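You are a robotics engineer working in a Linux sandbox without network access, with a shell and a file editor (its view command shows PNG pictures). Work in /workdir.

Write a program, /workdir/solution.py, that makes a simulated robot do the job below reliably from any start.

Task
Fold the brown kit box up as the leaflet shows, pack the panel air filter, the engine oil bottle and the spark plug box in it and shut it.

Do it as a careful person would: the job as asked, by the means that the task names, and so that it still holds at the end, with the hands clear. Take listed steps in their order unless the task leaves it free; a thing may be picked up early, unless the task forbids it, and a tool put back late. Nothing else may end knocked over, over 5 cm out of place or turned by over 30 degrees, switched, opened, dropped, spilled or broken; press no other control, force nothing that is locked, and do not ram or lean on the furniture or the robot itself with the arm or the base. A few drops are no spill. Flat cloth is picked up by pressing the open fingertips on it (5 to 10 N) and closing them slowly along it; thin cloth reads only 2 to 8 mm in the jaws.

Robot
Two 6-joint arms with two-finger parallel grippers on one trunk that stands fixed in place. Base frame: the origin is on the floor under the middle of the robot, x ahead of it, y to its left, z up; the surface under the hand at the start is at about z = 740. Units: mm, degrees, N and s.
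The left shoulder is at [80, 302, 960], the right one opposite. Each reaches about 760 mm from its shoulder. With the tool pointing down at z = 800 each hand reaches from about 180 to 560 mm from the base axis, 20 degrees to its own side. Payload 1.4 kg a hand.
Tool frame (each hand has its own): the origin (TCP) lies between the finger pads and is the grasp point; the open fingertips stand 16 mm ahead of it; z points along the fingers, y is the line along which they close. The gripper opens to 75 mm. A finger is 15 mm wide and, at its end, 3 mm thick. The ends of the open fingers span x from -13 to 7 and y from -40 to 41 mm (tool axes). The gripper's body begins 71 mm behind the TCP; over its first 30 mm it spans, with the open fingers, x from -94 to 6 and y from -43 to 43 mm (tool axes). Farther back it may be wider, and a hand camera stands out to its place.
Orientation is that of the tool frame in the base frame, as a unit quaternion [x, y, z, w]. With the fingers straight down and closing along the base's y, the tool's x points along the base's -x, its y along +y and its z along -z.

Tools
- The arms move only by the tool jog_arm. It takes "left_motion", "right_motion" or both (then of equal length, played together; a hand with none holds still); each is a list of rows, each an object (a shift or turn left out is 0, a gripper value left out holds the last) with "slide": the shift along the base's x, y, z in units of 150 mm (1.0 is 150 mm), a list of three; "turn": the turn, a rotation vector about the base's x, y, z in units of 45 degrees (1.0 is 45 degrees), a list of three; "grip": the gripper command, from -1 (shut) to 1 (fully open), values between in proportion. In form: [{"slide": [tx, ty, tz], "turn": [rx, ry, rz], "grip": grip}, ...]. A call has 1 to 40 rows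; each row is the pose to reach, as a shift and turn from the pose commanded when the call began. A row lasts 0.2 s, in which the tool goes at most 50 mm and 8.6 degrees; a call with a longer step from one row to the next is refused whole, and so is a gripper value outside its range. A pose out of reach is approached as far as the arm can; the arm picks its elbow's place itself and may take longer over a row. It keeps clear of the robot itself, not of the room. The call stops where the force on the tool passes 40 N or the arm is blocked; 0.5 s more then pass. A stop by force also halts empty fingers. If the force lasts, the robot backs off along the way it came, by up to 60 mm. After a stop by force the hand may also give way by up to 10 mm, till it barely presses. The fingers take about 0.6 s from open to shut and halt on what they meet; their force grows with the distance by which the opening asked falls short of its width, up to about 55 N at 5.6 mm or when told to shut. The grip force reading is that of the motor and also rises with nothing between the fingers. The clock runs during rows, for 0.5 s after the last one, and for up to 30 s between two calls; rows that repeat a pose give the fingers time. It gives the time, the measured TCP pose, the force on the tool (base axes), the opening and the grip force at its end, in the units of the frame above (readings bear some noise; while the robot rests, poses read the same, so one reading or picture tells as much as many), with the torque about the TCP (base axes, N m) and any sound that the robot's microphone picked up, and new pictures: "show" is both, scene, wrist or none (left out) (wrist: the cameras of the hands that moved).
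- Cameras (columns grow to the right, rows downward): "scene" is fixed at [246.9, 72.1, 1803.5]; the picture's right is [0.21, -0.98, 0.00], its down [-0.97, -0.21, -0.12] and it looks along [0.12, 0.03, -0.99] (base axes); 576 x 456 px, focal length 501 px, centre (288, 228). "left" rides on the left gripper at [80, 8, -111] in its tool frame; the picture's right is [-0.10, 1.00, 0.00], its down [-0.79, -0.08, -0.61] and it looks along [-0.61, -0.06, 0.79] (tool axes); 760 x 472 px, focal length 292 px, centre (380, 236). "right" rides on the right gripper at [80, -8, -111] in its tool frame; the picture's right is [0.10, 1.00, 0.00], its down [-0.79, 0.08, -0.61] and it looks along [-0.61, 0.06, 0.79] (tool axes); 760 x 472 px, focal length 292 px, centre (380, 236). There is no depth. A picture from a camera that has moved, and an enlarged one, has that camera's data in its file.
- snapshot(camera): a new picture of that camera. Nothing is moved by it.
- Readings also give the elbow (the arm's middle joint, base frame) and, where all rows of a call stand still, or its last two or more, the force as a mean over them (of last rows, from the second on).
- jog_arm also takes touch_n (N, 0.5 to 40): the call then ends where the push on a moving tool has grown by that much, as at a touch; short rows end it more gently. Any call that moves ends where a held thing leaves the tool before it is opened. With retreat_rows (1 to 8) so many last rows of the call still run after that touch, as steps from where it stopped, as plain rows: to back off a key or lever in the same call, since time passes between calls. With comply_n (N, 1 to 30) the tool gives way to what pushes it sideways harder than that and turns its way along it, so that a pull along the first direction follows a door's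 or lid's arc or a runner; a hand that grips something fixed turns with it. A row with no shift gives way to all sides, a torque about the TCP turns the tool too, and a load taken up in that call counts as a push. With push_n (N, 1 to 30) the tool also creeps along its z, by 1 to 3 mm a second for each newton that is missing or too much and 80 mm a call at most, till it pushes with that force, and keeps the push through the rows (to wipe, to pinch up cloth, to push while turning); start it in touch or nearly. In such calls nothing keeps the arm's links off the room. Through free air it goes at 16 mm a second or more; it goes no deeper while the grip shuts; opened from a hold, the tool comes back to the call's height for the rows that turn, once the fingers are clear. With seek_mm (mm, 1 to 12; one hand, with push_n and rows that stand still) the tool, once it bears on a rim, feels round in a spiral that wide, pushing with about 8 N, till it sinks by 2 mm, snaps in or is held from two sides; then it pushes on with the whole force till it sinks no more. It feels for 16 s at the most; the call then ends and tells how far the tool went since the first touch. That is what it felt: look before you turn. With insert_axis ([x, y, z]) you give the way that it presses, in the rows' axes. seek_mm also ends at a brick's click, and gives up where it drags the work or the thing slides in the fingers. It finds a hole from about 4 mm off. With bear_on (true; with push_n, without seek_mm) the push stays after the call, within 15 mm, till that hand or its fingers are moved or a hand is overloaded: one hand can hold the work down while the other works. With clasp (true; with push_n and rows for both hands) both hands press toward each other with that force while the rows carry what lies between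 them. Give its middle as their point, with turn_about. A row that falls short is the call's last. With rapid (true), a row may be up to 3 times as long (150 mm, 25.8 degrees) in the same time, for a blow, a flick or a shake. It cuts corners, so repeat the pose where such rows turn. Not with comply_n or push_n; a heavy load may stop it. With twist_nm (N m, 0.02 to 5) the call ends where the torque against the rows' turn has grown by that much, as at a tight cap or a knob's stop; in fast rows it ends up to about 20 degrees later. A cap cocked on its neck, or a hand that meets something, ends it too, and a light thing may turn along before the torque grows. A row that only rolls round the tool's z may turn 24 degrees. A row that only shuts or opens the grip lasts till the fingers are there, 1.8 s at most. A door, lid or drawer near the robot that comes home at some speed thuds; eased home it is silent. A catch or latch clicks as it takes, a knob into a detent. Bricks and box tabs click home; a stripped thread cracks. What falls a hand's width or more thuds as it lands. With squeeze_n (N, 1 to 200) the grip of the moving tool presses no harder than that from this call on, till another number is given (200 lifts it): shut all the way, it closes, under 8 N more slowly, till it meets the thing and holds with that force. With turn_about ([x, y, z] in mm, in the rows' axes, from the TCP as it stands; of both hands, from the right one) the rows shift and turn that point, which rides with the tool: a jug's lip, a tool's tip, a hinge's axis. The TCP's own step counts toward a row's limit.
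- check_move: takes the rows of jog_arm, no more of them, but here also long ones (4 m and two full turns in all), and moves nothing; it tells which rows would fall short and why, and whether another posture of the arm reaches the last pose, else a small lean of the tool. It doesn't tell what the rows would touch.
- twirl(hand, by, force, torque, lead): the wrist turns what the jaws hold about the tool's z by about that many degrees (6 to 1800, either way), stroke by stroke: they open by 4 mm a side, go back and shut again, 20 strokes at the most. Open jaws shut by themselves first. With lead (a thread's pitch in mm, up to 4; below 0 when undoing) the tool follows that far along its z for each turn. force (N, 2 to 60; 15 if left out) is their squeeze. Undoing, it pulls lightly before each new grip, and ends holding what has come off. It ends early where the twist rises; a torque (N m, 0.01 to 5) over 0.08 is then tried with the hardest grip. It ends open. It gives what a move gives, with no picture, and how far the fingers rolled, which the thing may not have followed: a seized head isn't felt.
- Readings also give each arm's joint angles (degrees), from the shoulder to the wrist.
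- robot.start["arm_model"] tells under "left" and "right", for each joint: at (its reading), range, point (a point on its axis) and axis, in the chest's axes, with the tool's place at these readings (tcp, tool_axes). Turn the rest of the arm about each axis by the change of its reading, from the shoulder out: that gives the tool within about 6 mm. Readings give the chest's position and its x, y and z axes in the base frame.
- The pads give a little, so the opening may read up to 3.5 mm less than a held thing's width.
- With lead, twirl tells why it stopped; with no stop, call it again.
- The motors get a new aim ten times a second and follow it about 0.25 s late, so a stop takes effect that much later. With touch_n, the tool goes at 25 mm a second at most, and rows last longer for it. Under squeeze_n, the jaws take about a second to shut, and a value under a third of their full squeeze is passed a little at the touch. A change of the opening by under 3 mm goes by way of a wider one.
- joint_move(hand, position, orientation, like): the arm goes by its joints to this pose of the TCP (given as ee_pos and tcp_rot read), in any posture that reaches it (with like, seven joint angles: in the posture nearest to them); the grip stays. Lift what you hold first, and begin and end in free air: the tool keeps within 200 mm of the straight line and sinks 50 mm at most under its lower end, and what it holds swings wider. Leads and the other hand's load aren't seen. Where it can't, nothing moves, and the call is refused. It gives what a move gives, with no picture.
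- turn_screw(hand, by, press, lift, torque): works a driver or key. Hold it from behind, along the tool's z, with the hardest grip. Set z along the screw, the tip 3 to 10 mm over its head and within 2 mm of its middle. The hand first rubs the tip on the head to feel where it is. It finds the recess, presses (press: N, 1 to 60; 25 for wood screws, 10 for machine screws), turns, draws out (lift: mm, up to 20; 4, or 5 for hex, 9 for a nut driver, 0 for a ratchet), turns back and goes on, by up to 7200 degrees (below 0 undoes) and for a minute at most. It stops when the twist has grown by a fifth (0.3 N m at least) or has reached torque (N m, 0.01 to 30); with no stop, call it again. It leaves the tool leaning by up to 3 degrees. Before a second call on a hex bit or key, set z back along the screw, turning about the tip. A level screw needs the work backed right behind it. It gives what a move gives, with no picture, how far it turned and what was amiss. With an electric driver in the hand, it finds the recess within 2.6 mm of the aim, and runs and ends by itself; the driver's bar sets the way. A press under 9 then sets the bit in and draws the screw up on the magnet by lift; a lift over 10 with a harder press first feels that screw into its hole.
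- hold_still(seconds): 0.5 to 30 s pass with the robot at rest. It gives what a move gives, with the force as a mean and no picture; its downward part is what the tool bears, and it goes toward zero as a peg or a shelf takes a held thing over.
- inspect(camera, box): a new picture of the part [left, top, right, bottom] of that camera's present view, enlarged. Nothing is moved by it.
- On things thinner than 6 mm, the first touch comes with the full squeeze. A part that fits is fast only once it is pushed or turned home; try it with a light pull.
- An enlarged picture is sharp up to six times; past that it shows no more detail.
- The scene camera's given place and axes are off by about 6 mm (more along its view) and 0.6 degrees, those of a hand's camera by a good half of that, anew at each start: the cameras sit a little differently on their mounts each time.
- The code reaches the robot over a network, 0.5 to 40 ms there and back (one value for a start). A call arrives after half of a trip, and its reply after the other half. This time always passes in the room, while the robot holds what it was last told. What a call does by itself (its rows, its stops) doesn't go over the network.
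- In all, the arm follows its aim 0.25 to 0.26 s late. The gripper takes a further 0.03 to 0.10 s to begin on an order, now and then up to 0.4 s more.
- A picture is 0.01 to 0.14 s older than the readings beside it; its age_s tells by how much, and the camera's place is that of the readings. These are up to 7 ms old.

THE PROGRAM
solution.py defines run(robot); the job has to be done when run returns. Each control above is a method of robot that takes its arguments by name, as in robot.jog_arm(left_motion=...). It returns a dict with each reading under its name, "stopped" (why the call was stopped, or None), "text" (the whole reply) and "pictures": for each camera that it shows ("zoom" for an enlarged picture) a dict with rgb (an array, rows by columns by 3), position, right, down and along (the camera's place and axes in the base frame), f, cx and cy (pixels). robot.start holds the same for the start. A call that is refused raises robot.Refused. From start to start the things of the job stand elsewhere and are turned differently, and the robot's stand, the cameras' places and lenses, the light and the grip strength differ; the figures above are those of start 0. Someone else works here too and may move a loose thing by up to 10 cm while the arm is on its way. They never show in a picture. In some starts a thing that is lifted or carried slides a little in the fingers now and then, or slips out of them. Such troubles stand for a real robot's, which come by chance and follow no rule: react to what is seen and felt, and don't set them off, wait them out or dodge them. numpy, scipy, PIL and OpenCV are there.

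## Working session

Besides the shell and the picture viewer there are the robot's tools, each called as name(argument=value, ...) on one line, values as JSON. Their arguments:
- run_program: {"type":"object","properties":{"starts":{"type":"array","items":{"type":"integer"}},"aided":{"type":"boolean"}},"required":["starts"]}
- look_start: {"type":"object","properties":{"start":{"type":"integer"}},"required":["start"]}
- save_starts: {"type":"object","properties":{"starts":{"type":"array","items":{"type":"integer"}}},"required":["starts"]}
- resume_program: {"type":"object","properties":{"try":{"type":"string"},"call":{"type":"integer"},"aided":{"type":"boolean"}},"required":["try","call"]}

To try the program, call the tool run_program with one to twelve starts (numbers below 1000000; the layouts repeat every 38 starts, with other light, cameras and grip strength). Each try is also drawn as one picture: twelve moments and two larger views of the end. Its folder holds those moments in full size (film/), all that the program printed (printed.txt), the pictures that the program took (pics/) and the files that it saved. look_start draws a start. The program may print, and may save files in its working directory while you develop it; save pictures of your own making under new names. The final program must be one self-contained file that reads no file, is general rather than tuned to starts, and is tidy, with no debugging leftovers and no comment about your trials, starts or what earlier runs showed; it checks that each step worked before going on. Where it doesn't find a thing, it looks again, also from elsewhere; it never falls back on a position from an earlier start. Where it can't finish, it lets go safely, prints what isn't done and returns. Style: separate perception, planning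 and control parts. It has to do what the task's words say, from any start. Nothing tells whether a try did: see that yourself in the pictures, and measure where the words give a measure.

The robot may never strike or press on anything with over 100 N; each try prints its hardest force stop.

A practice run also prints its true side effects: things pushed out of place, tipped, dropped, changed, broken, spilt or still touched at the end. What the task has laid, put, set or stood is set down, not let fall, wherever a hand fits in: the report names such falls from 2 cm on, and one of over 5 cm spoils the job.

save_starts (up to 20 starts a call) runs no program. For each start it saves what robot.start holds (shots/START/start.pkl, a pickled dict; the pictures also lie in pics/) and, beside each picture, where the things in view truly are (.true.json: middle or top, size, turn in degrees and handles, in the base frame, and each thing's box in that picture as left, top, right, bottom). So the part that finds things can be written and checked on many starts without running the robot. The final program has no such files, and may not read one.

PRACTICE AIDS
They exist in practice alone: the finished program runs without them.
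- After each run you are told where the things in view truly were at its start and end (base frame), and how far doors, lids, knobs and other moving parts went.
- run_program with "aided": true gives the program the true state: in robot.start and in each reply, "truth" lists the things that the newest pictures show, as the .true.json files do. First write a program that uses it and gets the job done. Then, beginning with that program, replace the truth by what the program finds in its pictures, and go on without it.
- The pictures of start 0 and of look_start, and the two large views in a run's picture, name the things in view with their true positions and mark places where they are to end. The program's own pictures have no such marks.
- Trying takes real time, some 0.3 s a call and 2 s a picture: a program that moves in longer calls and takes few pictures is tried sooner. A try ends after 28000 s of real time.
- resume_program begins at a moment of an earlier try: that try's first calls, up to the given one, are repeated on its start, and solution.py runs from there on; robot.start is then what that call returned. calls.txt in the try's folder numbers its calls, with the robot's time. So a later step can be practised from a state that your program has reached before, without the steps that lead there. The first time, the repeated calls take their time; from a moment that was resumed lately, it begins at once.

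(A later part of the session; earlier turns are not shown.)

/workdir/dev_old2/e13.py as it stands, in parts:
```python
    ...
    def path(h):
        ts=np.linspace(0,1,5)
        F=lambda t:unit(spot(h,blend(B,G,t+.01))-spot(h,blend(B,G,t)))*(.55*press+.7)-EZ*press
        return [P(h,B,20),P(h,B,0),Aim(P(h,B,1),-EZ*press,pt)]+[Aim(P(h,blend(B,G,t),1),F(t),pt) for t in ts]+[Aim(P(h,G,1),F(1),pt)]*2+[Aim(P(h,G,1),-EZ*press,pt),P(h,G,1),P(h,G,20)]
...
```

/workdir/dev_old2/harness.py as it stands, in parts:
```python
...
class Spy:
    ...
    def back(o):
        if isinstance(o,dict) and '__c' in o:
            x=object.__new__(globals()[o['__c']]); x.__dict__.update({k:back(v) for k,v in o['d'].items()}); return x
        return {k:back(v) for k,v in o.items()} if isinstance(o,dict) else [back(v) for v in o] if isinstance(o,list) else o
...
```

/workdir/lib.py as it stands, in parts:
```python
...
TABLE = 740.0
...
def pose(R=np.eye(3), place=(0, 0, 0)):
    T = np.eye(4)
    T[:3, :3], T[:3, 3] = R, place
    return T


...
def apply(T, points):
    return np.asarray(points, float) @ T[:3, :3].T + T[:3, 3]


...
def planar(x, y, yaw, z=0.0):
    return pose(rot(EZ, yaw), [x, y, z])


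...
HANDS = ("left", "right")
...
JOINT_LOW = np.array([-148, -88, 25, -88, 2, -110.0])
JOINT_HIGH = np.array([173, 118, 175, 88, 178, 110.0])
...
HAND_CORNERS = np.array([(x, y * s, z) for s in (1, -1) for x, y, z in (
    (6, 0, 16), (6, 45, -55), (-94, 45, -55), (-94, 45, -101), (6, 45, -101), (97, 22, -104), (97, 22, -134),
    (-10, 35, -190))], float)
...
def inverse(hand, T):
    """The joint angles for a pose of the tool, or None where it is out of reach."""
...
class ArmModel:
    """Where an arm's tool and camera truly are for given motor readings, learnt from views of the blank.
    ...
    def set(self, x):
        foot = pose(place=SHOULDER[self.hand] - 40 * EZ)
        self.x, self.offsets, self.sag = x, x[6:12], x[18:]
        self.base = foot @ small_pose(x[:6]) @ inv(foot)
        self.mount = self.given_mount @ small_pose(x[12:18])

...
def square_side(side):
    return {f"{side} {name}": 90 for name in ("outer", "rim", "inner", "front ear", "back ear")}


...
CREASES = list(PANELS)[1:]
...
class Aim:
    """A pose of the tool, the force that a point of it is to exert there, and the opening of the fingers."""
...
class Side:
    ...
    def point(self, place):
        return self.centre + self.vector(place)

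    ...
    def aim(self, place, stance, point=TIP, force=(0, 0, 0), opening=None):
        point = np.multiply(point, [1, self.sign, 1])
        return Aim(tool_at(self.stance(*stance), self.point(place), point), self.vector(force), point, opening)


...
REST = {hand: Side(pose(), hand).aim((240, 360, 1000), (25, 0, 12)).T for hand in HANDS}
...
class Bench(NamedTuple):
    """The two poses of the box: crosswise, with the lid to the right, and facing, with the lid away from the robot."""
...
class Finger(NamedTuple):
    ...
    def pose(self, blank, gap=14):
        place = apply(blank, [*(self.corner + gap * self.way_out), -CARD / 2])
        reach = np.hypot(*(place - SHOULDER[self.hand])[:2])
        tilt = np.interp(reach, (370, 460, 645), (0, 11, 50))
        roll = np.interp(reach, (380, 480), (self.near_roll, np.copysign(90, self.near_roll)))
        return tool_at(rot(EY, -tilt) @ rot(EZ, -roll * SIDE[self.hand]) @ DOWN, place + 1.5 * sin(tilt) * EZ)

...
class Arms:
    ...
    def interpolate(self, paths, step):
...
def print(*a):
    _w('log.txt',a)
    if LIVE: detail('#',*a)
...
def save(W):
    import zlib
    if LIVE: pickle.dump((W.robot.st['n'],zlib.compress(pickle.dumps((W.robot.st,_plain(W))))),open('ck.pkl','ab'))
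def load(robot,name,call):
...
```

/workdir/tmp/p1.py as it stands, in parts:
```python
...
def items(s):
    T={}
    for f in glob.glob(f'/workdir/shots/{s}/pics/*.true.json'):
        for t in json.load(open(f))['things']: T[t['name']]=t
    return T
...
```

```bash
cd /workdir; cat dev/fake.py | head -70; cat dev/fake_extra.py | head -30
```

```text
import sys;sys.path.insert(0,'/workdir');sys.path.insert(0,'/workdir/tmp')
import lib as S,builtins
from lib import *
import p1
class Fake:
    class Refused(Exception): pass
    def __init__(s,n):
        s.start=pickle.load(open(f'/workdir/shots/{n}/start.pkl','rb'));s.t=0;s.seen=set();s.op={h:75 for h in HANDS};s.C=dict(REST);s.start.update(s.reply());s.width=2.2
    def reply(s):
        r={'stopped':None,'clock':s.t}
        for h in HANDS: r.update({h+'_ee_pos':s.C[h][:3,3],h+'_tcp_rot':Rotation.from_matrix(s.C[h][:3,:3]).as_quat(),h+'_wrist_force':[0,0,0],h+'_ft_torque':[0,0,0],h+'_opening':max(s.op[h],getattr(s,'width',2)*(getattr(s,'pinched',{}).get(h,0))),h+'_grip_force':0})
        return r
    def check(s,h,T):
        c=apply(T,HAND_CORNERS);pl=np.hypot((c[:,0]-150).clip(0),(abs(c[:,2]-830)-45).clip(0)).min();m=joint_margin(h,T);n=Spy.W.robot.st['n']
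        if (m<5 or pl<20) and (n,h) not in s.seen: s.seen.add((n,h));builtins.print('!',n+1,h,'margin',round(m),'plate',round(pl),inverse(h,T),[f'{f.name}:{f.line[:50]}' for f in traceback.extract_stack() if 'arms.' in f.line][-1])
    def jog_arm(s,**k):
        s.pinched={h:h+'_motion' in k and 'squeeze_n' in k and traceback.extract_stack()[-5].name not in ('rest',) and 'rest' not in [f.name for f in traceback.extract_stack()] for h in HANDS}
        for h in HANDS:
            C=P=s.C[h]
            for row in k.get(h+'_motion',[]):
                T=pose(rotvec(np.array(row.get('turn',[0,0,0]))*np.pi/4)@C[:3,:3],C[:3,3]+150*np.array(row.get('slide',[0,0,0])));g=apart(P,T);P=T
                assert g[0]<50 and g[1]<8.6,('step',g);s.check(h,T)
                if 'grip' in row: s.op[h]=(row['grip']+1)*37.5
            s.C[h]=P
        s.t+=.5+.2*len(k.get('left_motion') or k['right_motion']);return s.reply()
    def joint_move(s,hand,position,orientation,like):
        W=Spy.W;T=pose(Rotation.from_quat(orientation).as_matrix(),position);a,b=inverse(hand,s.C[hand]),inverse(hand,T);home=apart(T,REST[hand])[0]<30
        folds={**W.folds,**(s.step.folds if home else {})};M=W.arms.model
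        for t in np.linspace(0,1,9) if '-c' in sys.argv else ():
            o=other(hand);c=clearances({hand:(M[hand].tool(a+t*(b-a)),s.op[hand]),o:(M[o].tool(inverse(o,s.C[o])),s.op[o])},W.box,folds,near=10)
            c=' '.join(re.findall(hand[0]+r':[^:]*\)|ARMS.*',c))
            if c: builtins.print('  swing',Spy.W.robot.st['n']+1,'home' if home else 'out',t,c)
        s.C[hand]=T;s.check(hand,T);s.t+=1.8;return s.reply()
    def hold_still(s,seconds): s.t+=seconds;return s.reply()
S.SQ=(20,30,40)
n=int(([a for a in sys.argv[1:] if a.isdigit()]+[26])[0])
f=Fake(n);W=World(Spy(f));w=p1.world(n);W.box,W.parts,W.table,W.bench=w.box,w.parts,w.table,w.bench
World.snapshot=lambda s,h:None
S.find_part=lambda pic,part:W.parts[part]
exec(open('/workdir/dev/fake_extra.py').read())
while step:=S._next(W):
    builtins.print(W.robot.st['n'],round(f.t),step.name);f.step=step
    f.width=W.parts[step.arguments[0]].size[1] if step.skill in(park_part,pack_part) else 2.2
    if step.skill==park_part: pl=plan_parking(W.arms.model,W.parts[step.arguments[0]],taken_cells(W,step.arguments[0]))
    step.skill(W,*step.arguments);W.arms.rest();W.folds.update(step.folds)
    if step.skill==park_part: W.parts[step.arguments[0]]=W.parts[step.arguments[0]]._replace(pose=pl[3])
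    if step.skill==pack_part: del W.parts[step.arguments[0]]
builtins.print('dry ok',W.robot.st['n'],round(f.t),'s')
```

```bash
cd /workdir; sed -n 290,620p src/h_skills.py
```

```text
    arms.move({"right": [grip(blend(start, goal, t), 31) for t in np.linspace(0, 1, 9)]}, speed=80, carrying=True)
    world.box = goal
    arms.grip("right", 50)
    arms.move({"right": grip(goal, 120)})


# ======================================================================================================
# Control: the ears and the side walls
# ======================================================================================================

# Pitch, lean, turn and roll of the hand with the back (1) or front (-1) ear at 0, 60, 110 and 150 degrees.
EAR_STANCES = {1: ((10, 35, 35, 38), (55, 45, 20, 5), (0, 0, 0, 0), (0, -15, -45, -60)),
               -1: ((35, 25, 5, -5), (10, 20, 25, 24), (0, 0, 0, 0), (-60, -55, -40, -20))}


def ear_aim(side, end, angle, push=0):
    """The shut fingertips behind the back or front ear as it stands at an angle."""
    wall, radius, height = 80 - 4 * end, np.interp(angle, (60, 110), (44, 41)), np.interp(angle, (80, 140), (24, 10))
    _, v, inward = arc(0, 90, radius, angle, 4)
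    place = end * (59 + height * cos(wall) - inward * sin(wall)), v, height * sin(wall) + inward * cos(wall)
    stance = [np.interp(angle, (0, 60, 110, 150), values) for values in EAR_STANCES[end]]
    return side.aim(place, stance, force=(-end * push * cos(angle), -push * sin(angle), 0), opening=0)


def fold_ears(world, hand):
    """Lays those ears of one side that still stand out flat against their walls, from where they spring back."""
    arms, side = world.arms, Side(world.box, hand)
    pin = Pin(world, other(hand), (-10, 125, 0), (20, 30), press=14)
    arms.swing(pin.hand, pin.above(90).T)
    pin.take()

    def fold(end, far, near):
        start = ear_aim(side, end, -25)
        arms.swing(hand, pose(place=side.vector(far)) @ start.T)
        arms.move({hand: [Aim(pose(place=side.vector(near)) @ start.T, opening=0), start]})
        arms.move({hand: [ear_aim(side, end, angle, np.clip(angle / 15, 0, 1.5)) for angle in range(-10, 171, 15)]})
        arms.wait(6)

    if world.folds[hand + " back ear"] < EAR_IN:
        fold(1, (-10, 50, 65), (0, 30, 0))
        easing_off = [ear_aim(side, 1, angle) for angle in range(150, 59, -15)]
        arms.move({hand: easing_off + [side.aim((0, 150, 80), (30, 30))]})
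    if world.folds[hand + " front ear"] < EAR_IN:
        fold(-1, (0, 0, 80), (0, 0, 45))
        way_back = ((150, 8), (130, 18), (110, 20), (90, 22), (90, 70))
        arms.move({hand: [raised(ear_aim(side, -1, angle).T, z) for angle, z in way_back]})
    pin.leave(90)


def wall_aim(side, angle, push=0):
    """Angles up to 90 raise the outer wall; the next 180 roll the inner wall over with the inner finger."""
    radius = np.interp(angle, (30, 90, 150, 195, 240, 265), (43, 37, 37, 43, 39, 30))
    outer, rim, behind = min(angle, 90), angle - max(angle - 90, 0) / 2, np.interp(angle, (150, 200), (4, 1.4))
    place = arc(0, 93.2, WALL, outer) + arc(0, 0, 6.8, rim) + arc(0, 0, radius, angle, behind)
    opening = max(0, np.interp(angle, (110, 160), (0, 1)) * (np.interp(angle, (180, 230), (104, 95)) - place[1]))
    stance = np.interp(angle, (20, 130), (15, 34)), np.interp(angle, (20, 90, 170, 215), (58, 45, 15, 0))
    return side.aim(place, stance, (0, -opening / 2, 16), arc_force(angle, push), opening)


class Clamp:
    """A hand that grips the box on its own side and can tip it about the outermost edge there."""

    def __init__(self, world, hand, T, edge, point, press):
        self.arms, self.hand, self.side = world.arms, hand, Side(world.box, hand)
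        self.T, self.edge, self.point, self.press = T, edge, apply(inv(T), self.side.point(point)), press

    def tipped(self, angle):
        return self.side.tipped(self.T, self.edge, angle)

    def against(self, force=(0, 0, 0)):
        return Aim(self.T, self.side.vector((0, 0.7 * force[1], -self.press)), self.point)

    def leave(self):
        self.arms.move({self.hand: self.T})
        self.arms.grip(self.hand, 36)
        self.arms.move({self.hand: [raised(self.T, 48), raised(drawn_back(self.T, 40), 48)]})


def clamp_back_ear(world, hand):
    """Grips the back ear and with it draws the back wall upright."""
    arms, side, corner = world.arms, Side(world.box, hand), (59, 88, 0)

    def grip(wall, height=0, opening=None):
        T = hinge(side.point(corner), side.axes @ EY, 92 - wall) @ side.aim((24, 85, 16), (46, 0, -7)).T
        return Aim(raised(T, height), opening=opening)

    leaning = world.folds["back"] - 2
    arms.swing(hand, grip(80, 80).T)
    arms.move({hand: [grip(leaning + 8, 55, 40)] * 3 + [grip(leaning), grip(leaning, opening=10)]}, settle=1)
    arms.pinch(hand, "the back ear", squeeze=6)
    arms.move({hand: [*map(grip, np.linspace(leaning, 92, 5)[1:]), grip(92, -3), grip(92)]}, speed=50)
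    arms.pinch(hand, "the back ear")
    return Clamp(world, hand, grip(87.5).T, 215, (59, 40, 0), 7)


def clamp_side_wall(world, hand):
    T = Side(world.box, hand).aim((0, 90, 36), (25, 0), (0, 0, 0)).T
    world.arms.swing(hand, drawn_back(T, 85))
    world.arms.move({hand: [Aim(drawn_back(T, 60), opening=50)] * 3 + [T]})
    world.arms.pinch(hand, "the side wall", squeeze=25)
    return Clamp(world, hand, T, 95, (0, 90, 36), 10)


def right_front_wall(world, hand):
    """Pinches the front wall upright."""
    arms, side = world.arms, Side(world.box, hand)

    def grip(u, back=0, opening=None):
        return side.aim((u, 42, 30), (0, 35, 0, 90), (0, 0, 16 + back), opening=opening)

    arms.swing(hand, grip(-68, 90).T)
    arms.move({hand: [grip(-68, 65, 50)] * 3 + [grip(-68), grip(-63, opening=24), grip(-59, opening=8)]}, settle=1)
    arms.pinch(hand, "the front wall")
    arms.grip(hand, 40)
    arms.move({hand: grip(-59, 90)})


def seat_tabs(world, hand):
    """Pinches the double wall shut and strokes down it, which draws the inner wall's tabs into their slots."""
    arms, side = world.arms, Side(world.box, hand)

    def grip(z, pull=0):
        return side.aim((0, 89, z), (34, 0), force=(0, 0, -pull))

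    for squeeze in (25, 32, 40):
        arms.pinch(hand, "the side wall")
        arms.move({hand: grip(33)})
        arms.grip(hand, 0, squeeze)
        with contextlib.suppress(Mishap):
            arms.move({hand: [grip(28, 10), grip(14, 18), grip(14, 4)]}, speed=50)
        arms.grip(hand, 20)
        if arms.clicks >= TABS:
            break
        arms.move({hand: grip(32)})
    arms.move({hand: side.aim((0, 89, 75), (20, 0))})


def press_rim(world, hand):
    """Presses twice on the rim's inner edge, which levels it and sends the tabs fully home."""
    side = Side(world.box, hand)
    stages = ((75, 0), (60, 0), (59, 21), (59, 21), (60, 0), (75, 0))
    pressing = [side.aim((0, v, z), (20, 0, 0, -60), force=(0, 0, -force), opening=0)
                for v in (85, 82) for z, force in stages]
    world.arms.move({hand: pressing + [side.aim((-30, 120, 130), (22, 10, 0, -30))]}, speed=100)


def get_under_side_wall(world, hand, clamp):
    """Tips the box so that the fingertips get under the flat side wall."""
    arms, side = world.arms, Side(world.box, hand)
    arms.swing(hand, side.aim((0, 250, 60), (15, 58, -10)).T)
    before = world.snapshot(clamp.hand)
    arms.move({hand: side.aim((0, 240, 10), (15, 58, -10), opening=0), clamp.hand: clamp.tipped(6)}, settle=2)
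    arms.move({hand: side.aim((0, 200, 10), (15, 58))})
    arms.move({clamp.hand: [clamp.T, clamp.against()]}, speed=60)
    if view_change(before, world.snapshot(clamp.hand)) > 0.04:
        raise Mishap("the box has turned in the grip")


def refold_side_wall(world, hand, clamp):
    """Stands up a side wall that has sprung half open, and slides the parted fingers down over its rim."""
    arms, side = world.arms, Side(world.box, hand)

    def astride(z, lean, opening, out=0):
        return Aim(side.tipped(side.aim((0, 95, z), (34, lean), (0, opening / 2, 16)).T, 93.2, out), opening=opening)

    path = [astride(42, 22, 44, out) for out in np.linspace(100 - world.folds[hand + " outer"], 0, 5)]
    arms.swing(hand, drawn_back(path[0].T, 70))
    arms.move({hand: Aim(drawn_back(path[0].T, 40), opening=44), clamp.hand: clamp.against()}, settle=2)
    arms.move({hand: path}, speed=80)
    for stage in ((52, 30, 24), (50, 10, 22), (42, 0, 22), (34, 0, 22), (30, 0, 16)):
        arms.move({hand: astride(*stage)}, speed=60)
        if arms.lag(hand) > 18:
            raise Mishap("the side wall doesn't give way")


def roll_side_wall(world, hand, clamp):
    """Pushes the side wall up and over in sweeps, and checks after each that it has followed."""
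    side = Side(world.box, hand)
    for angles in (range(15, 106, 15), (122, 135), (150, 165), (180, 195), (210,), (225, 240), (250, 260)):
        pushes = np.interp(angles, (15, 30, 90, 110, 180, 230), (0, 1.5, 1.5, 2.5, 3.5, 0))
        world.arms.move({hand: [wall_aim(side, angle, push) for angle, push in zip(angles, pushes)],
                         clamp.hand: [clamp.against(force) for force in map(arc_force, angles, pushes)]}, speed=80)
        if world.arms.lag(hand) > 14:
            raise Mishap("the side wall doesn't give way")


def fold_side_wall(world, hand):
    """Raises a side wall, rolls it over the ears and locks it, while the other hand holds the box.

    The wall counts as locked once its tabs have clicked, or once it has been pressed home again while standing.
    """
    arms, stood, other_stands = world.arms, side_stands(world.folds, hand), side_stands(world.folds, other(hand))
    arms.clicks = 0
    world.locked.discard(hand)
    clamp = (clamp_side_wall if other_stands else clamp_back_ear)(world, other(hand))
    if world.folds[hand + " rim"] + world.folds[hand + " inner"] > 25:
        refold_side_wall(world, hand, clamp)
        world.folds |= sprung_side(hand)
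    else:
        if not other_stands:
            arms.move({clamp.hand: clamp.against()})
            right_front_wall(world, hand)
        get_under_side_wall(world, hand, clamp)
        roll_side_wall(world, hand, clamp)
    seat_tabs(world, hand)
    press_rim(world, hand)
    if arms.clicks or stood:
        world.locked.add(hand)
    clamp.leave()


# ======================================================================================================
# Control: the lid
# ======================================================================================================

HELD_GAPE = 90


def flap_aim(box, hand, flap, gape, angle, back=0, opening=None):
    """A grip on the tuck flap or on a hand's own lid wing, or the pose that far back from it."""
    s, name = -SIDE[hand], flap if flap == "tuck" else f"{hand} {flap}"
    slant, x, y = (50, 25, 252) if flap == "tuck" else (40, 121, 189)
    along, across = np.array([-s * sin(slant), -cos(slant), 0]), np.array([s * cos(slant), -sin(slant), 0])
    grip = tool_at(np.c_[across, np.cross(along, across), along], (s * x, y, 0), (0, 0, 16 + back))
    return Aim(panel_poses(box, {"back": 87, "lid": 93 - gape, name: angle})[name] @ grip, opening=opening)


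def wing_aims(box, stages, hands=HANDS):
    return {hand: [flap_aim(box, hand, "wing", *stage) for stage in stages] for hand in hands}


def crease_tuck(world, wing):
    """Bends the tuck flap with the left hand while the right one holds the lid by its wing."""
    arms, box, tuck = world.arms, world.box, world.folds["tuck"]
    arms.swing("left", flap_aim(box, "left", "tuck", HELD_GAPE, tuck, 70).T)
    arms.move({"left": [flap_aim(box, "left", "tuck", HELD_GAPE, tuck, back, 70) for back in (70, 70, 70, 0)]})
    arms.pinch("left", "the tuck flap")
    stages = ((92, 30), (95, 60), (97, 84), (97, 84), (94, 60), (HELD_GAPE, 40))
    arms.move({"left": [flap_aim(box, "left", "tuck", *stage) for stage in stages],
               "right": [flap_aim(box, "right", "wing", stage[0], wing) for stage in stages]})
    arms.grip("left", 40)
    arms.move({"left": flap_aim(box, "left", "tuck", *stages[-1], 82)})


def on_tuck(side, gape, height=0, push=0):
    """The shut fingertips on the tuck flap, close to its crease."""
    flap = rot(EY, gape - 36)
    place = [62, -20, WALL + height] + rot(EY, gape) @ [-LID, 0, 0] + flap @ [-14, 0, CARD / 2]
    return side.aim(place, (0, 25, 0, 75), (6, 0, 16), -push * flap @ EZ, 0)


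def lower_lid(world):
    """Folds the tuck flap and the wings in and lowers the lid till the wings run inside the side walls."""
    arms, box, folds = world.arms, world.box, world.folds
    sides = {hand: Side(box, hand) for hand in HANDS}

    def take_wing(hand, gape):
        wing = folds[hand + " wing"]
        arms.move(wing_aims(box, [(min(gape, HELD_GAPE), wing, 60, 70)] * 3 + [(min(gape, 94), wing)], [hand]))
        arms.pinch(hand, "the lid's wing")
        arms.move(wing_aims(box, [(HELD_GAPE, wing)], [hand]))

    def leave_wing(hand):
        arms.grip(hand, 24)
        arms.move({hand: [flap_aim(box, hand, "wing", 50, 92, 26), sides[hand].aim((-40, 135, 100), (72, 0))]})

    arms.swing("right", flap_aim(box, "right", "wing", HELD_GAPE, folds["right wing"], 60).T)
    take_wing("right", gape_of(folds))
    if folds["tuck"] < 30:
        crease_tuck(world, folds["right wing"])
    else:
        arms.swing("left", flap_aim(box, "left", "wing", HELD_GAPE, folds["left wing"], 60).T)
    take_wing("left", HELD_GAPE)
    arms.move(wing_aims(box, ((90, 20), (89, 40), (86, 60), (78, 80), (74, 93))))
    arms.move(wing_aims(box, ((66, 93), (58, 92), (49, 92))))
    leave_wing("right")
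    side = sides["right"]
    arms.move({"right": [side.aim((-30, 130, 185), (15, 20, 0, 45), opening=0),
                         on_tuck(side, 49, 35), on_tuck(side, 49, 2)]})
    leave_wing("left")
    arms.move({"left": sides["left"].aim((-60, 200, 130), (45, 15))})
    arms.move({"right": [on_tuck(side, gape, 0, 3) for gape in (45, 35, 25, 15, 8)]}, speed=80)
    arms.move({"right": [on_tuck(side, 28), on_tuck(side, 40, 15), on_tuck(side, 40, 45)]})


def ramp_aim(side, gape, tuck, push=0, back=0):
    """The sloping back of one finger against the tuck flap's edge, which slides down it as the flap folds."""
    edge = [63, -28, WALL] + rot(EY, gape) @ [-LID, 0, 0] + rot(EY, gape - tuck) @ [-TUCK, 0, CARD / 2]
    roll, nod = np.interp(tuck, (45, 85), (70, 90)), np.interp(tuck, (85, 105), (0, 5))
    place = edge - [back + np.interp(roll, (70, 90), (15, 7)), 0, np.interp(tuck, (40, 105), (13, 17))]
    slope = np.interp(tuck, (45, 105), (38, 15))
    return side.aim(np.maximum(place, [-np.inf, -np.inf, 62]), (0, 15, 0, roll, nod), (0, 15, 16),
                    (push * cos(slope), 0, -push * sin(slope)), 30)


def on_lid(side, gape, height=0, push=0):
    lid = rot(EY, gape)
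    return side.aim([62, 42, WALL] + lid @ [-78, 0, CARD / 2 + height], (-8, 52), (6, 2, 16), -push * lid @ EZ, 0)


def tuck_in(world):
    """The right hand folds the tuck flap under and guides it like a shoehorn while the left one lowers the lid."""
    arms, left, right = world.arms, Side(world.box, "left"), Side(world.box, "right")
    gape, tuck = gape_of(world.folds), world.folds["tuck"]
    nod = np.interp(gape, (30, 36), (8, 12))

    def horn(u, z, opening=0, force=(0, 0, 0)):
        return right.aim((u, -28, z), (0, 15, 0, 90, nod), (0, opening / 2, 16), force, opening)

    pin = Pin(world, "left", (10, 86, WALL), (10, 26), press=24)
    arms.swing("left", pin.above(50, 50).T)
    arms.swing("right", raised(ramp_aim(right, gape, tuck, back=20).T, 80))
    arms.move({"left": pin.above(30, 30)}, settle=2)
    pin.take()
    arms.move({"right": ramp_aim(right, gape, tuck, back=8)})
    stages = [(angle, np.interp(angle, (40, 60, 90), (2, 4, 4.5))) for angle in np.linspace(tuck, 104, 7)]
    arms.move({"right": [ramp_aim(right, gape, *stage) for stage in stages],
               "left": [pin.against((push, 0, 0)) for _, push in stages]}, speed=60)
    arms.move({"right": horn(-56, 50, 30, (3, 0, 0))}, speed=60)
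    arms.move({"right": horn(-58, 50, 12, (2, 0, 0))}, speed=60, settle=1)
    arms.pinch("right", "the front wall", squeeze=10)
    pin.leave(40, 20)
    arms.move({"right": horn(-62, 50, 0, (0, 0, -3)), "left": left.aim((15, 110, 140), (5, 45))})
    arms.move({"left": on_lid(left, gape + 6, 15)})
    arms.move({"left": [on_lid(left, gape + 3)] + [on_lid(left, g, 0, 12) for g in np.linspace(gape, 9, 5)]}, speed=30)
    arms.grip("right", 12)
    arms.move({"right": [horn(-62, 66, 12), horn(-72, 85, 12)]}, speed=60)
    arms.move({"right": right.aim((-80, 100, 140), (0, 25, 0, 90))})
    arms.move({"left": [on_lid(left, 4, 0, 12), on_lid(left, -1, 0, 22)]}, speed=50)
    arms.move({"left": on_lid(left, 0, 70)})
```

```bash
cd /workdir; cat > tmp/sweep.py <<'E'
import sys;sys.path.insert(0,'/workdir')
import lib as S,builtins
from lib import *
class A(Arms):
    def __init__(s):
        s.model={h:ArmModel(h,pose()) for h in HANDS};s.goal={h:Aim(REST[h],opening=0) for h in HANDS};s.rec=[];s.clicks=9
    def note(s,h,T):
        c=apply(T,HAND_CORNERS);pl=np.hypot((c[:,0]-150).clip(0),(abs(c[:,2]-830)-45).clip(0)).min();q=inverse(h,T)
        m=np.full(6,-99) if q is None else np.minimum(q-JOINT_LOW,JOINT_HIGH-q)
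        fr=[f for f in traceback.extract_stack() if f.filename.endswith('lib.py') and f.name not in('_smove',)][-1]
        s.rec.append((pl,m.min(),f'{h[0]}j{m.argmin()}',f'{fr.name}:{fr.lineno}'))
    def swing(s,h,T): s.note(h,T);s.goal[h]=Aim(T,opening=s.goal[h].opening)
    def move(s,paths,speed=150,**k):
        for h,aims in s.interpolate(paths,42).items():
            for a in aims: s.note(h,a.T);s.goal[h]=a
    def grip(s,h,o,squeeze=0): s.goal[h].opening=o
    def pinch(s,h,*a,**k): s.goal[h].opening=0
    def wait(s,t): pass
    def lag(s,h): return 0
    def feel_table(s,p): return dict.fromkeys(p,0)
S.view_change=lambda a,b:0
class W: snapshot=lambda n:None;locked=set()
flat=dict.fromkeys(CREASES,0.0);up={**flat,'front':80,'back':72}
sq={**up,**square_side('left'),'front':85,'back':86};sq2={**sq,**square_side('right')}
cross=[(x,y,180+a) for x in (360,380,410,470) for y in (-15,20) for a in (-8,0,8)]
face=[(x,y,-90+a) for x in (407,425,443,470) for y in (-15,15) for a in (-6,0,6)]
for f,args,folds,poses in ((pry_front_wall,(),flat,cross),(pry_lid,(),flat,cross),(fold_back_wall,(),flat,cross),(fold_front_wall,(),up,cross),(carry_box,(),up,cross),
    (fold_ears,('left',),up,face),(fold_side_wall,('left',),up,face),(fold_side_wall,('right',),sq,face),(lower_lid,(),sq2,face),(tuck_in,(),{**sq2,'lid':59,'tuck':39},face)):
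    if len(sys.argv)>1 and not re.search(sys.argv[1],f.__name__): continue
    R={}
    for b in poses:
        W.arms=A();W.box=planar(*b,TABLE+1.5);W.folds=dict(folds);W.bench=Bench(W.box,planar(max(425,b[0]-10),0,-90,TABLE+1.5))
        f(W,*args);R.setdefault(b[0],{}).setdefault(b[2],[]).extend(W.arms.rec)
    al=[r for x in R.values() for v in x.values() for r in v]
    builtins.print(f.__name__,*args,' '.join(f"x{x}:"+','.join(f'{min(r[0] for r in v):.0f}/{min(r[1] for r in v):.0f}' for v in d.values()) for x,d in R.items()),min(al)[2:],min(al,key=lambda r:r[1])[2:])
E
time python3 tmp/sweep.py
```

```text
pry_front_wall x360:47/29,58/31,67/33 x380:67/27,78/29,87/32 x410:97/23,108/26,117/29 x470:157/10,168/16,177/20 ('rj2', 'take:1432') ('lj3', 'pry:1461')
pry_lid x360:52/34,53/30,39/22 x380:72/33,73/30,59/26 x410:102/30,103/27,89/22 x470:162/24,163/18,149/11 ('lj3', 'leave:1435') ('rj3', 'pry:1457')
fold_back_wall x360:0/9,22/23,51/22 x380:0/13,42/23,71/27 x410:25/18,72/22,101/28 x470:85/18,132/22,161/28 ('rj2', 'fold_back_wall:1519') ('rj2', 'fold_back_wall:1519')
fold_front_wall x360:27/15,29/19,4/11 x380:47/15,49/20,24/17 x410:77/15,79/20,54/21 x470:137/8,139/16,114/21 ('lj2', 'fold_front_wall:1546') ('rj3', 'fold_front_wall:1547')
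carry_box x360:14/15,10/19,4/20 x380:28/12,25/20,22/20 x410:49/-4,48/20,47/21 x470:99/-99,100/-99,100/15 ('rj3', 'carry_box:1575') ('rj0', 'carry_box:1572')
fold_ears left x407:41/15,32/12,26/5 x425:59/19,50/16,44/7 x443:77/23,68/19,62/10 x470:104/3,95/22,87/13 ('lj5', 'fold:1609') ('lj2', 'fold:1609')
fold_side_wall left x407:76/26,83/19,72/11 x425:94/28,101/20,90/13 x443:112/29,119/22,108/14 x470:139/29,146/24,135/16 ('lj4', 'get_under_side_wall:1724') ('lj5', 'press_rim:1718')
fold_side_wall right x407:72/11,93/19,85/26 x425:90/13,111/20,101/28 x443:108/14,128/22,118/29 x470:135/16,152/24,142/29 ('rj4', 'get_under_side_wall:1724') ('rj5', 'press_rim:1718')
lower_lid x407:6/-4,16/2,6/-4 x425:23/-2,34/3,22/-2 x443:41/0,51/4,39/-0 x470:68/-99,78/4,66/-99 ('rj4', 'leave_wing:1839') ('lj0', 'crease_tuck:1809')
tuck_in x407:106/24,106/24,105/24 x425:120/21,122/23,121/23 x443:134/15,139/21,137/21 x470:158/-99,164/17,163/18 ('rj3', 'tuck_in:1889') ('lj0', 'tuck_in:1898')
real	0m5.337s
user	0m5.445s
sys	0m0.048s
```

```bash
cd /workdir; for d in runs/09[6-9]_* runs/100_*; do [ -f $d/log.txt ] && echo -n "$(grep -o 'bench.*' $d/log.txt | cut -d' ' -f2,3) $(grep -B1 -m1 's fold the back' $d/log.txt | head -1 | grep -o 'true ([^)]*)' | cut -c6-) $(grep -B1 -m1 's fold the wings' $d/log.txt | head -1| grep -o 'true ([^)]*)'| cut -c6-); "; done; echo; grep -h "NOTE\|STOP" runs/100_*/detail.txt | grep -i reach | cut -c1-150 | head
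```

```text
  ;   ; 410.0 425.0 (404.4,10.9,174.3) (422.2,-2.2,-88.7); 410.0 425.0 (424.8,-3.6,-176.9) ; 410.0 425.0 (420.7,-3.9,-176.8) (421.9,-2.7,-89.4); 410.0 425.0 (417.6,-4.0,-177.4) (422.2,-0.6,-89.6); 410.0 425.0 (400.8,-0.7,175.0) (420.0,-2.4,-90.3); 410.0 425.0 (409.5,2.7,-179.2) (419.7,-0.2,-87.9); 410.0 425.0  ; 410.0 425.0 (411.2,-3.4,179.2) (420.5,-0.8,-89.1); 410.0 425.0 (426.3,-2.9,-175.4) (416.0,0.5,-87.1); 410.0 425.0  ; 410.0 425.0 (423.9,0.2,-175.4) (423.4,-2.0,-89.2); 410.0 425.0  ; 410.0 425.0 (413.1,1.9,-178.9) ; 410.0 425.0 (408.5,3.1,-179.1) ; 410.0 425.0 (409.8,5.1,-179.3) ; 410.0 425.0 (410.9,-2.6,179.1) ; 410.0 425.0 (410.7,-0.5,179.1) ; 410.0 425.0 (412.7,0.5,175.2) ; 410.0 425.0 (412.2,-2.5,179.5) ; 410.0 425.0 (408.7,3.6,-179.2) ; 410.0 425.0 (414.2,-2.7,179.7) ; 410.0 425.0 (414.0,-0.3,177.8) ; 410.0 425.0 (417.9,-0.1,177.9) ; 410.0 425.0 (413.3,-2.5,179.0) ; 410.0 425.0 (412.1,0.8,-179.4) (425.5,0.0,-89.8); 410.0 425.0 (407.4,2.7,-178.7) (422.4,0.9,-88.8); 370.0 425.0 (368.8,1.1,178.0) (422.2,1.3,-90.4); 410.0 425.0 (405.8,7.1,-178.8) (419.2,-0.7,-90.4); 410.0 425.0 (411.6,3.2,-178.9) (422.2,-1.8,-90.0); 410.0 425.0 (417.6,0.4,178.3) (422.7,2.6,-89.0); 410.0 425.0 (407.9,2.0,-179.0) (427.3,1.3,-90.1); 410.0 425.0 (412.8,-0.3,174.5) (422.0,-1.5,-89.4); 410.0 425.0 (411.6,-2.4,179.5) (424.5,-1.1,-88.7); 410.0 425.0 (407.4,3.4,-178.7) (420.3,0.4,-89.3); 410.0 425.0 (413.8,-3.1,179.6) (422.2,1.9,-89.2); 410.0 425.0 (413.7,0.6,178.0) (423.4,2.2,-89.4); 
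# NOTE 108 right hand out of reach, approached as far as the arm can row 5 (row 5: joint 4 at its end (1 is at the shoulder); short by 21.0 mm and 0.0
# NOTE 353 left hand out of reach, approached as far as the arm can row 1 (row 1: the arm can't take that pose from this posture; short by 0.0 mm and 
# NOTE 351 right hand out of reach, approached as far as the arm can row 1 (row 1: the arm can't take that pose from this posture; short by 0.0 mm and
```

```bash
cd /workdir; ./ed <<'E'
sub('''        """Far out to the side the wrist is turned toward the robot, away from what stands at the table's back."""
        return self.side.aim((self.u, v, z), (20, lean, np.interp(v, (200, 290), (0, -22))), (3, 0, 16), force, 0)
''','''        """Far out to the side the wrist is turned toward the robot, away from what stands at the table's back."""
        u = max(self.u, self.NEAREST - self.side.point((0, v, 0))[0])
        return self.side.aim((u, v, z), (20, lean, np.interp(v, (200, 290), (0, -22))), (3, 0, 16), force, 0)
''')
sub('''    """A shut hand whose tip gets under the front or back wall and turns it about its crease."""
''','''    """A shut hand whose tip gets under the front or back wall and turns it about its crease."""
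    NEAREST = 350  # any nearer to the robot, the hand's camera would meet the base plate
''')
E
./mk 'USE_TRUTH=False'; python3 tmp/sweep.py 'fold_(back|front)'
```

```text
fold_back_wall x360:27/19,32/23,51/22 x380:27/19,42/23,71/27 x410:27/18,72/22,101/28 x470:85/18,132/22,161/28 ('rj2', 'fold_back_wall:1519') ('lj3', 'leave:1435')
fold_front_wall x360:27/15,29/19,29/20 x380:47/15,49/20,47/20 x410:77/15,79/20,54/21 x470:137/8,139/16,114/21 ('rj5', 'take:1432') ('rj3', 'fold_front_wall:1549')
```

save_starts(starts=[7000,7001,7002,7003,7004,7005,7006,7007,7008,7009,7010,7011,7012,7013,7014,7015,7016,7017,7018,7019])

```text
shots/7000: start.pkl, pics/000_scene.true.json, pics/000_right.true.json, pics/000_left.true.json
shots/7001: start.pkl, pics/000_scene.true.json, pics/000_right.true.json, pics/000_left.true.json
shots/7002: start.pkl, pics/000_scene.true.json, pics/000_right.true.json, pics/000_left.true.json
shots/7003: start.pkl, pics/000_scene.true.json, pics/000_right.true.json, pics/000_left.true.json
shots/7004: start.pkl, pics/000_scene.true.json, pics/000_right.true.json, pics/000_left.true.json
shots/7005: start.pkl, pics/000_scene.true.json, pics/000_right.true.json, pics/000_left.true.json
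shots/7006: start.pkl, pics/000_scene.true.json, pics/000_right.true.json, pics/000_left.true.json
shots/7007: start.pkl, pics/000_scene.true.json, pics/000_right.true.json, pics/000_left.true.json
shots/7008: start.pkl, pics/000_scene.true.json, pics/000_right.true.json, pics/000_left.true.json
shots/7009: start.pkl, pics/000_scene.true.json, pics/000_right.true.json, pics/000_left.true.json
shots/7010: start.pkl, pics/000_scene.true.json, pics/000_right.true.json, pics/000_left.true.json
shots/7011: start.pkl, pics/000_scene.true.json, pics/000_right.true.json, pics/000_left.true.json
shots/7012: start.pkl, pics/000_scene.true.json, pics/000_right.true.json, pics/000_left.true.json
shots/7013: start.pkl, pics/000_scene.true.json, pics/000_right.true.json, pics/000_left.true.json
shots/7014: start.pkl, pics/000_scene.true.json, pics/000_right.true.json, pics/000_left.true.json
shots/7015: start.pkl, pics/000_scene.true.json, pics/000_right.true.json, pics/000_left.true.json
shots/7016: start.pkl, pics/000_scene.true.json, pics/000_right.true.json, pics/000_left.true.json
shots/7017: start.pkl, pics/000_scene.true.json, pics/000_right.true.json, pics/000_left.true.json
shots/7018: start.pkl, pics/000_scene.true.json, pics/000_right.true.json, pics/000_left.true.json
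shots/7019: start.pkl, pics/000_scene.true.json, pics/000_right.true.json, pics/000_left.true.json
```

```bash
cd /workdir; python3 - <<'E'
import glob,json,re,numpy as np
R={}
for f in glob.glob('shots/*/pics/000_scene.json')+glob.glob('runs/*/pics/000_scene.json'):
    n=int(re.search(r'(\d+)/pics',f)[1]);j=json.load(open(f));R[n]=j
print(len(R))
for n,j in sorted(R.items()):
    if j['along'][2]>-0.9: print(n,n%38,j['position'],j['along'],j['f'])
P=np.array([j['position'] for j in R.values() if j['along'][2]<=-0.9]);print(P.min(0),P.max(0))
from PIL import Image
S=Image.new('RGB',(5*320,4*253))
for i in range(20): S.paste(Image.open(f'shots/{7000+i}/pics/000_scene.png').convert('RGB').resize((320,253)),(i%5*320,i//5*253))
S.save('tmp/a.png')
E
```

```text
93
23 23 [167.8, -218.5, 1780.1] [0.2816, 0.3559, -0.8911] 579.5
37 37 [279.5, -778.8, 1368.2] [0.1644, 0.7682, -0.6187] 475.8
5225 19 [-396.3, -916.6, 1587.1] [0.591, 0.5961, -0.5434] 626.4
7007 15 [-15.2, -1142.6, 1942.1] [0.303, 0.6912, -0.6561] 626.4
7015 23 [52.3, -310.1, 2098.7] [0.2929, 0.3327, -0.8964] 626.4
7019 27 [48.4, -681.2, 1387.4] [0.3065, 0.6917, -0.6539] 500.7
[ -64.6 -413.7 1723.9] [ 547.2  398.4 2190.8]
```

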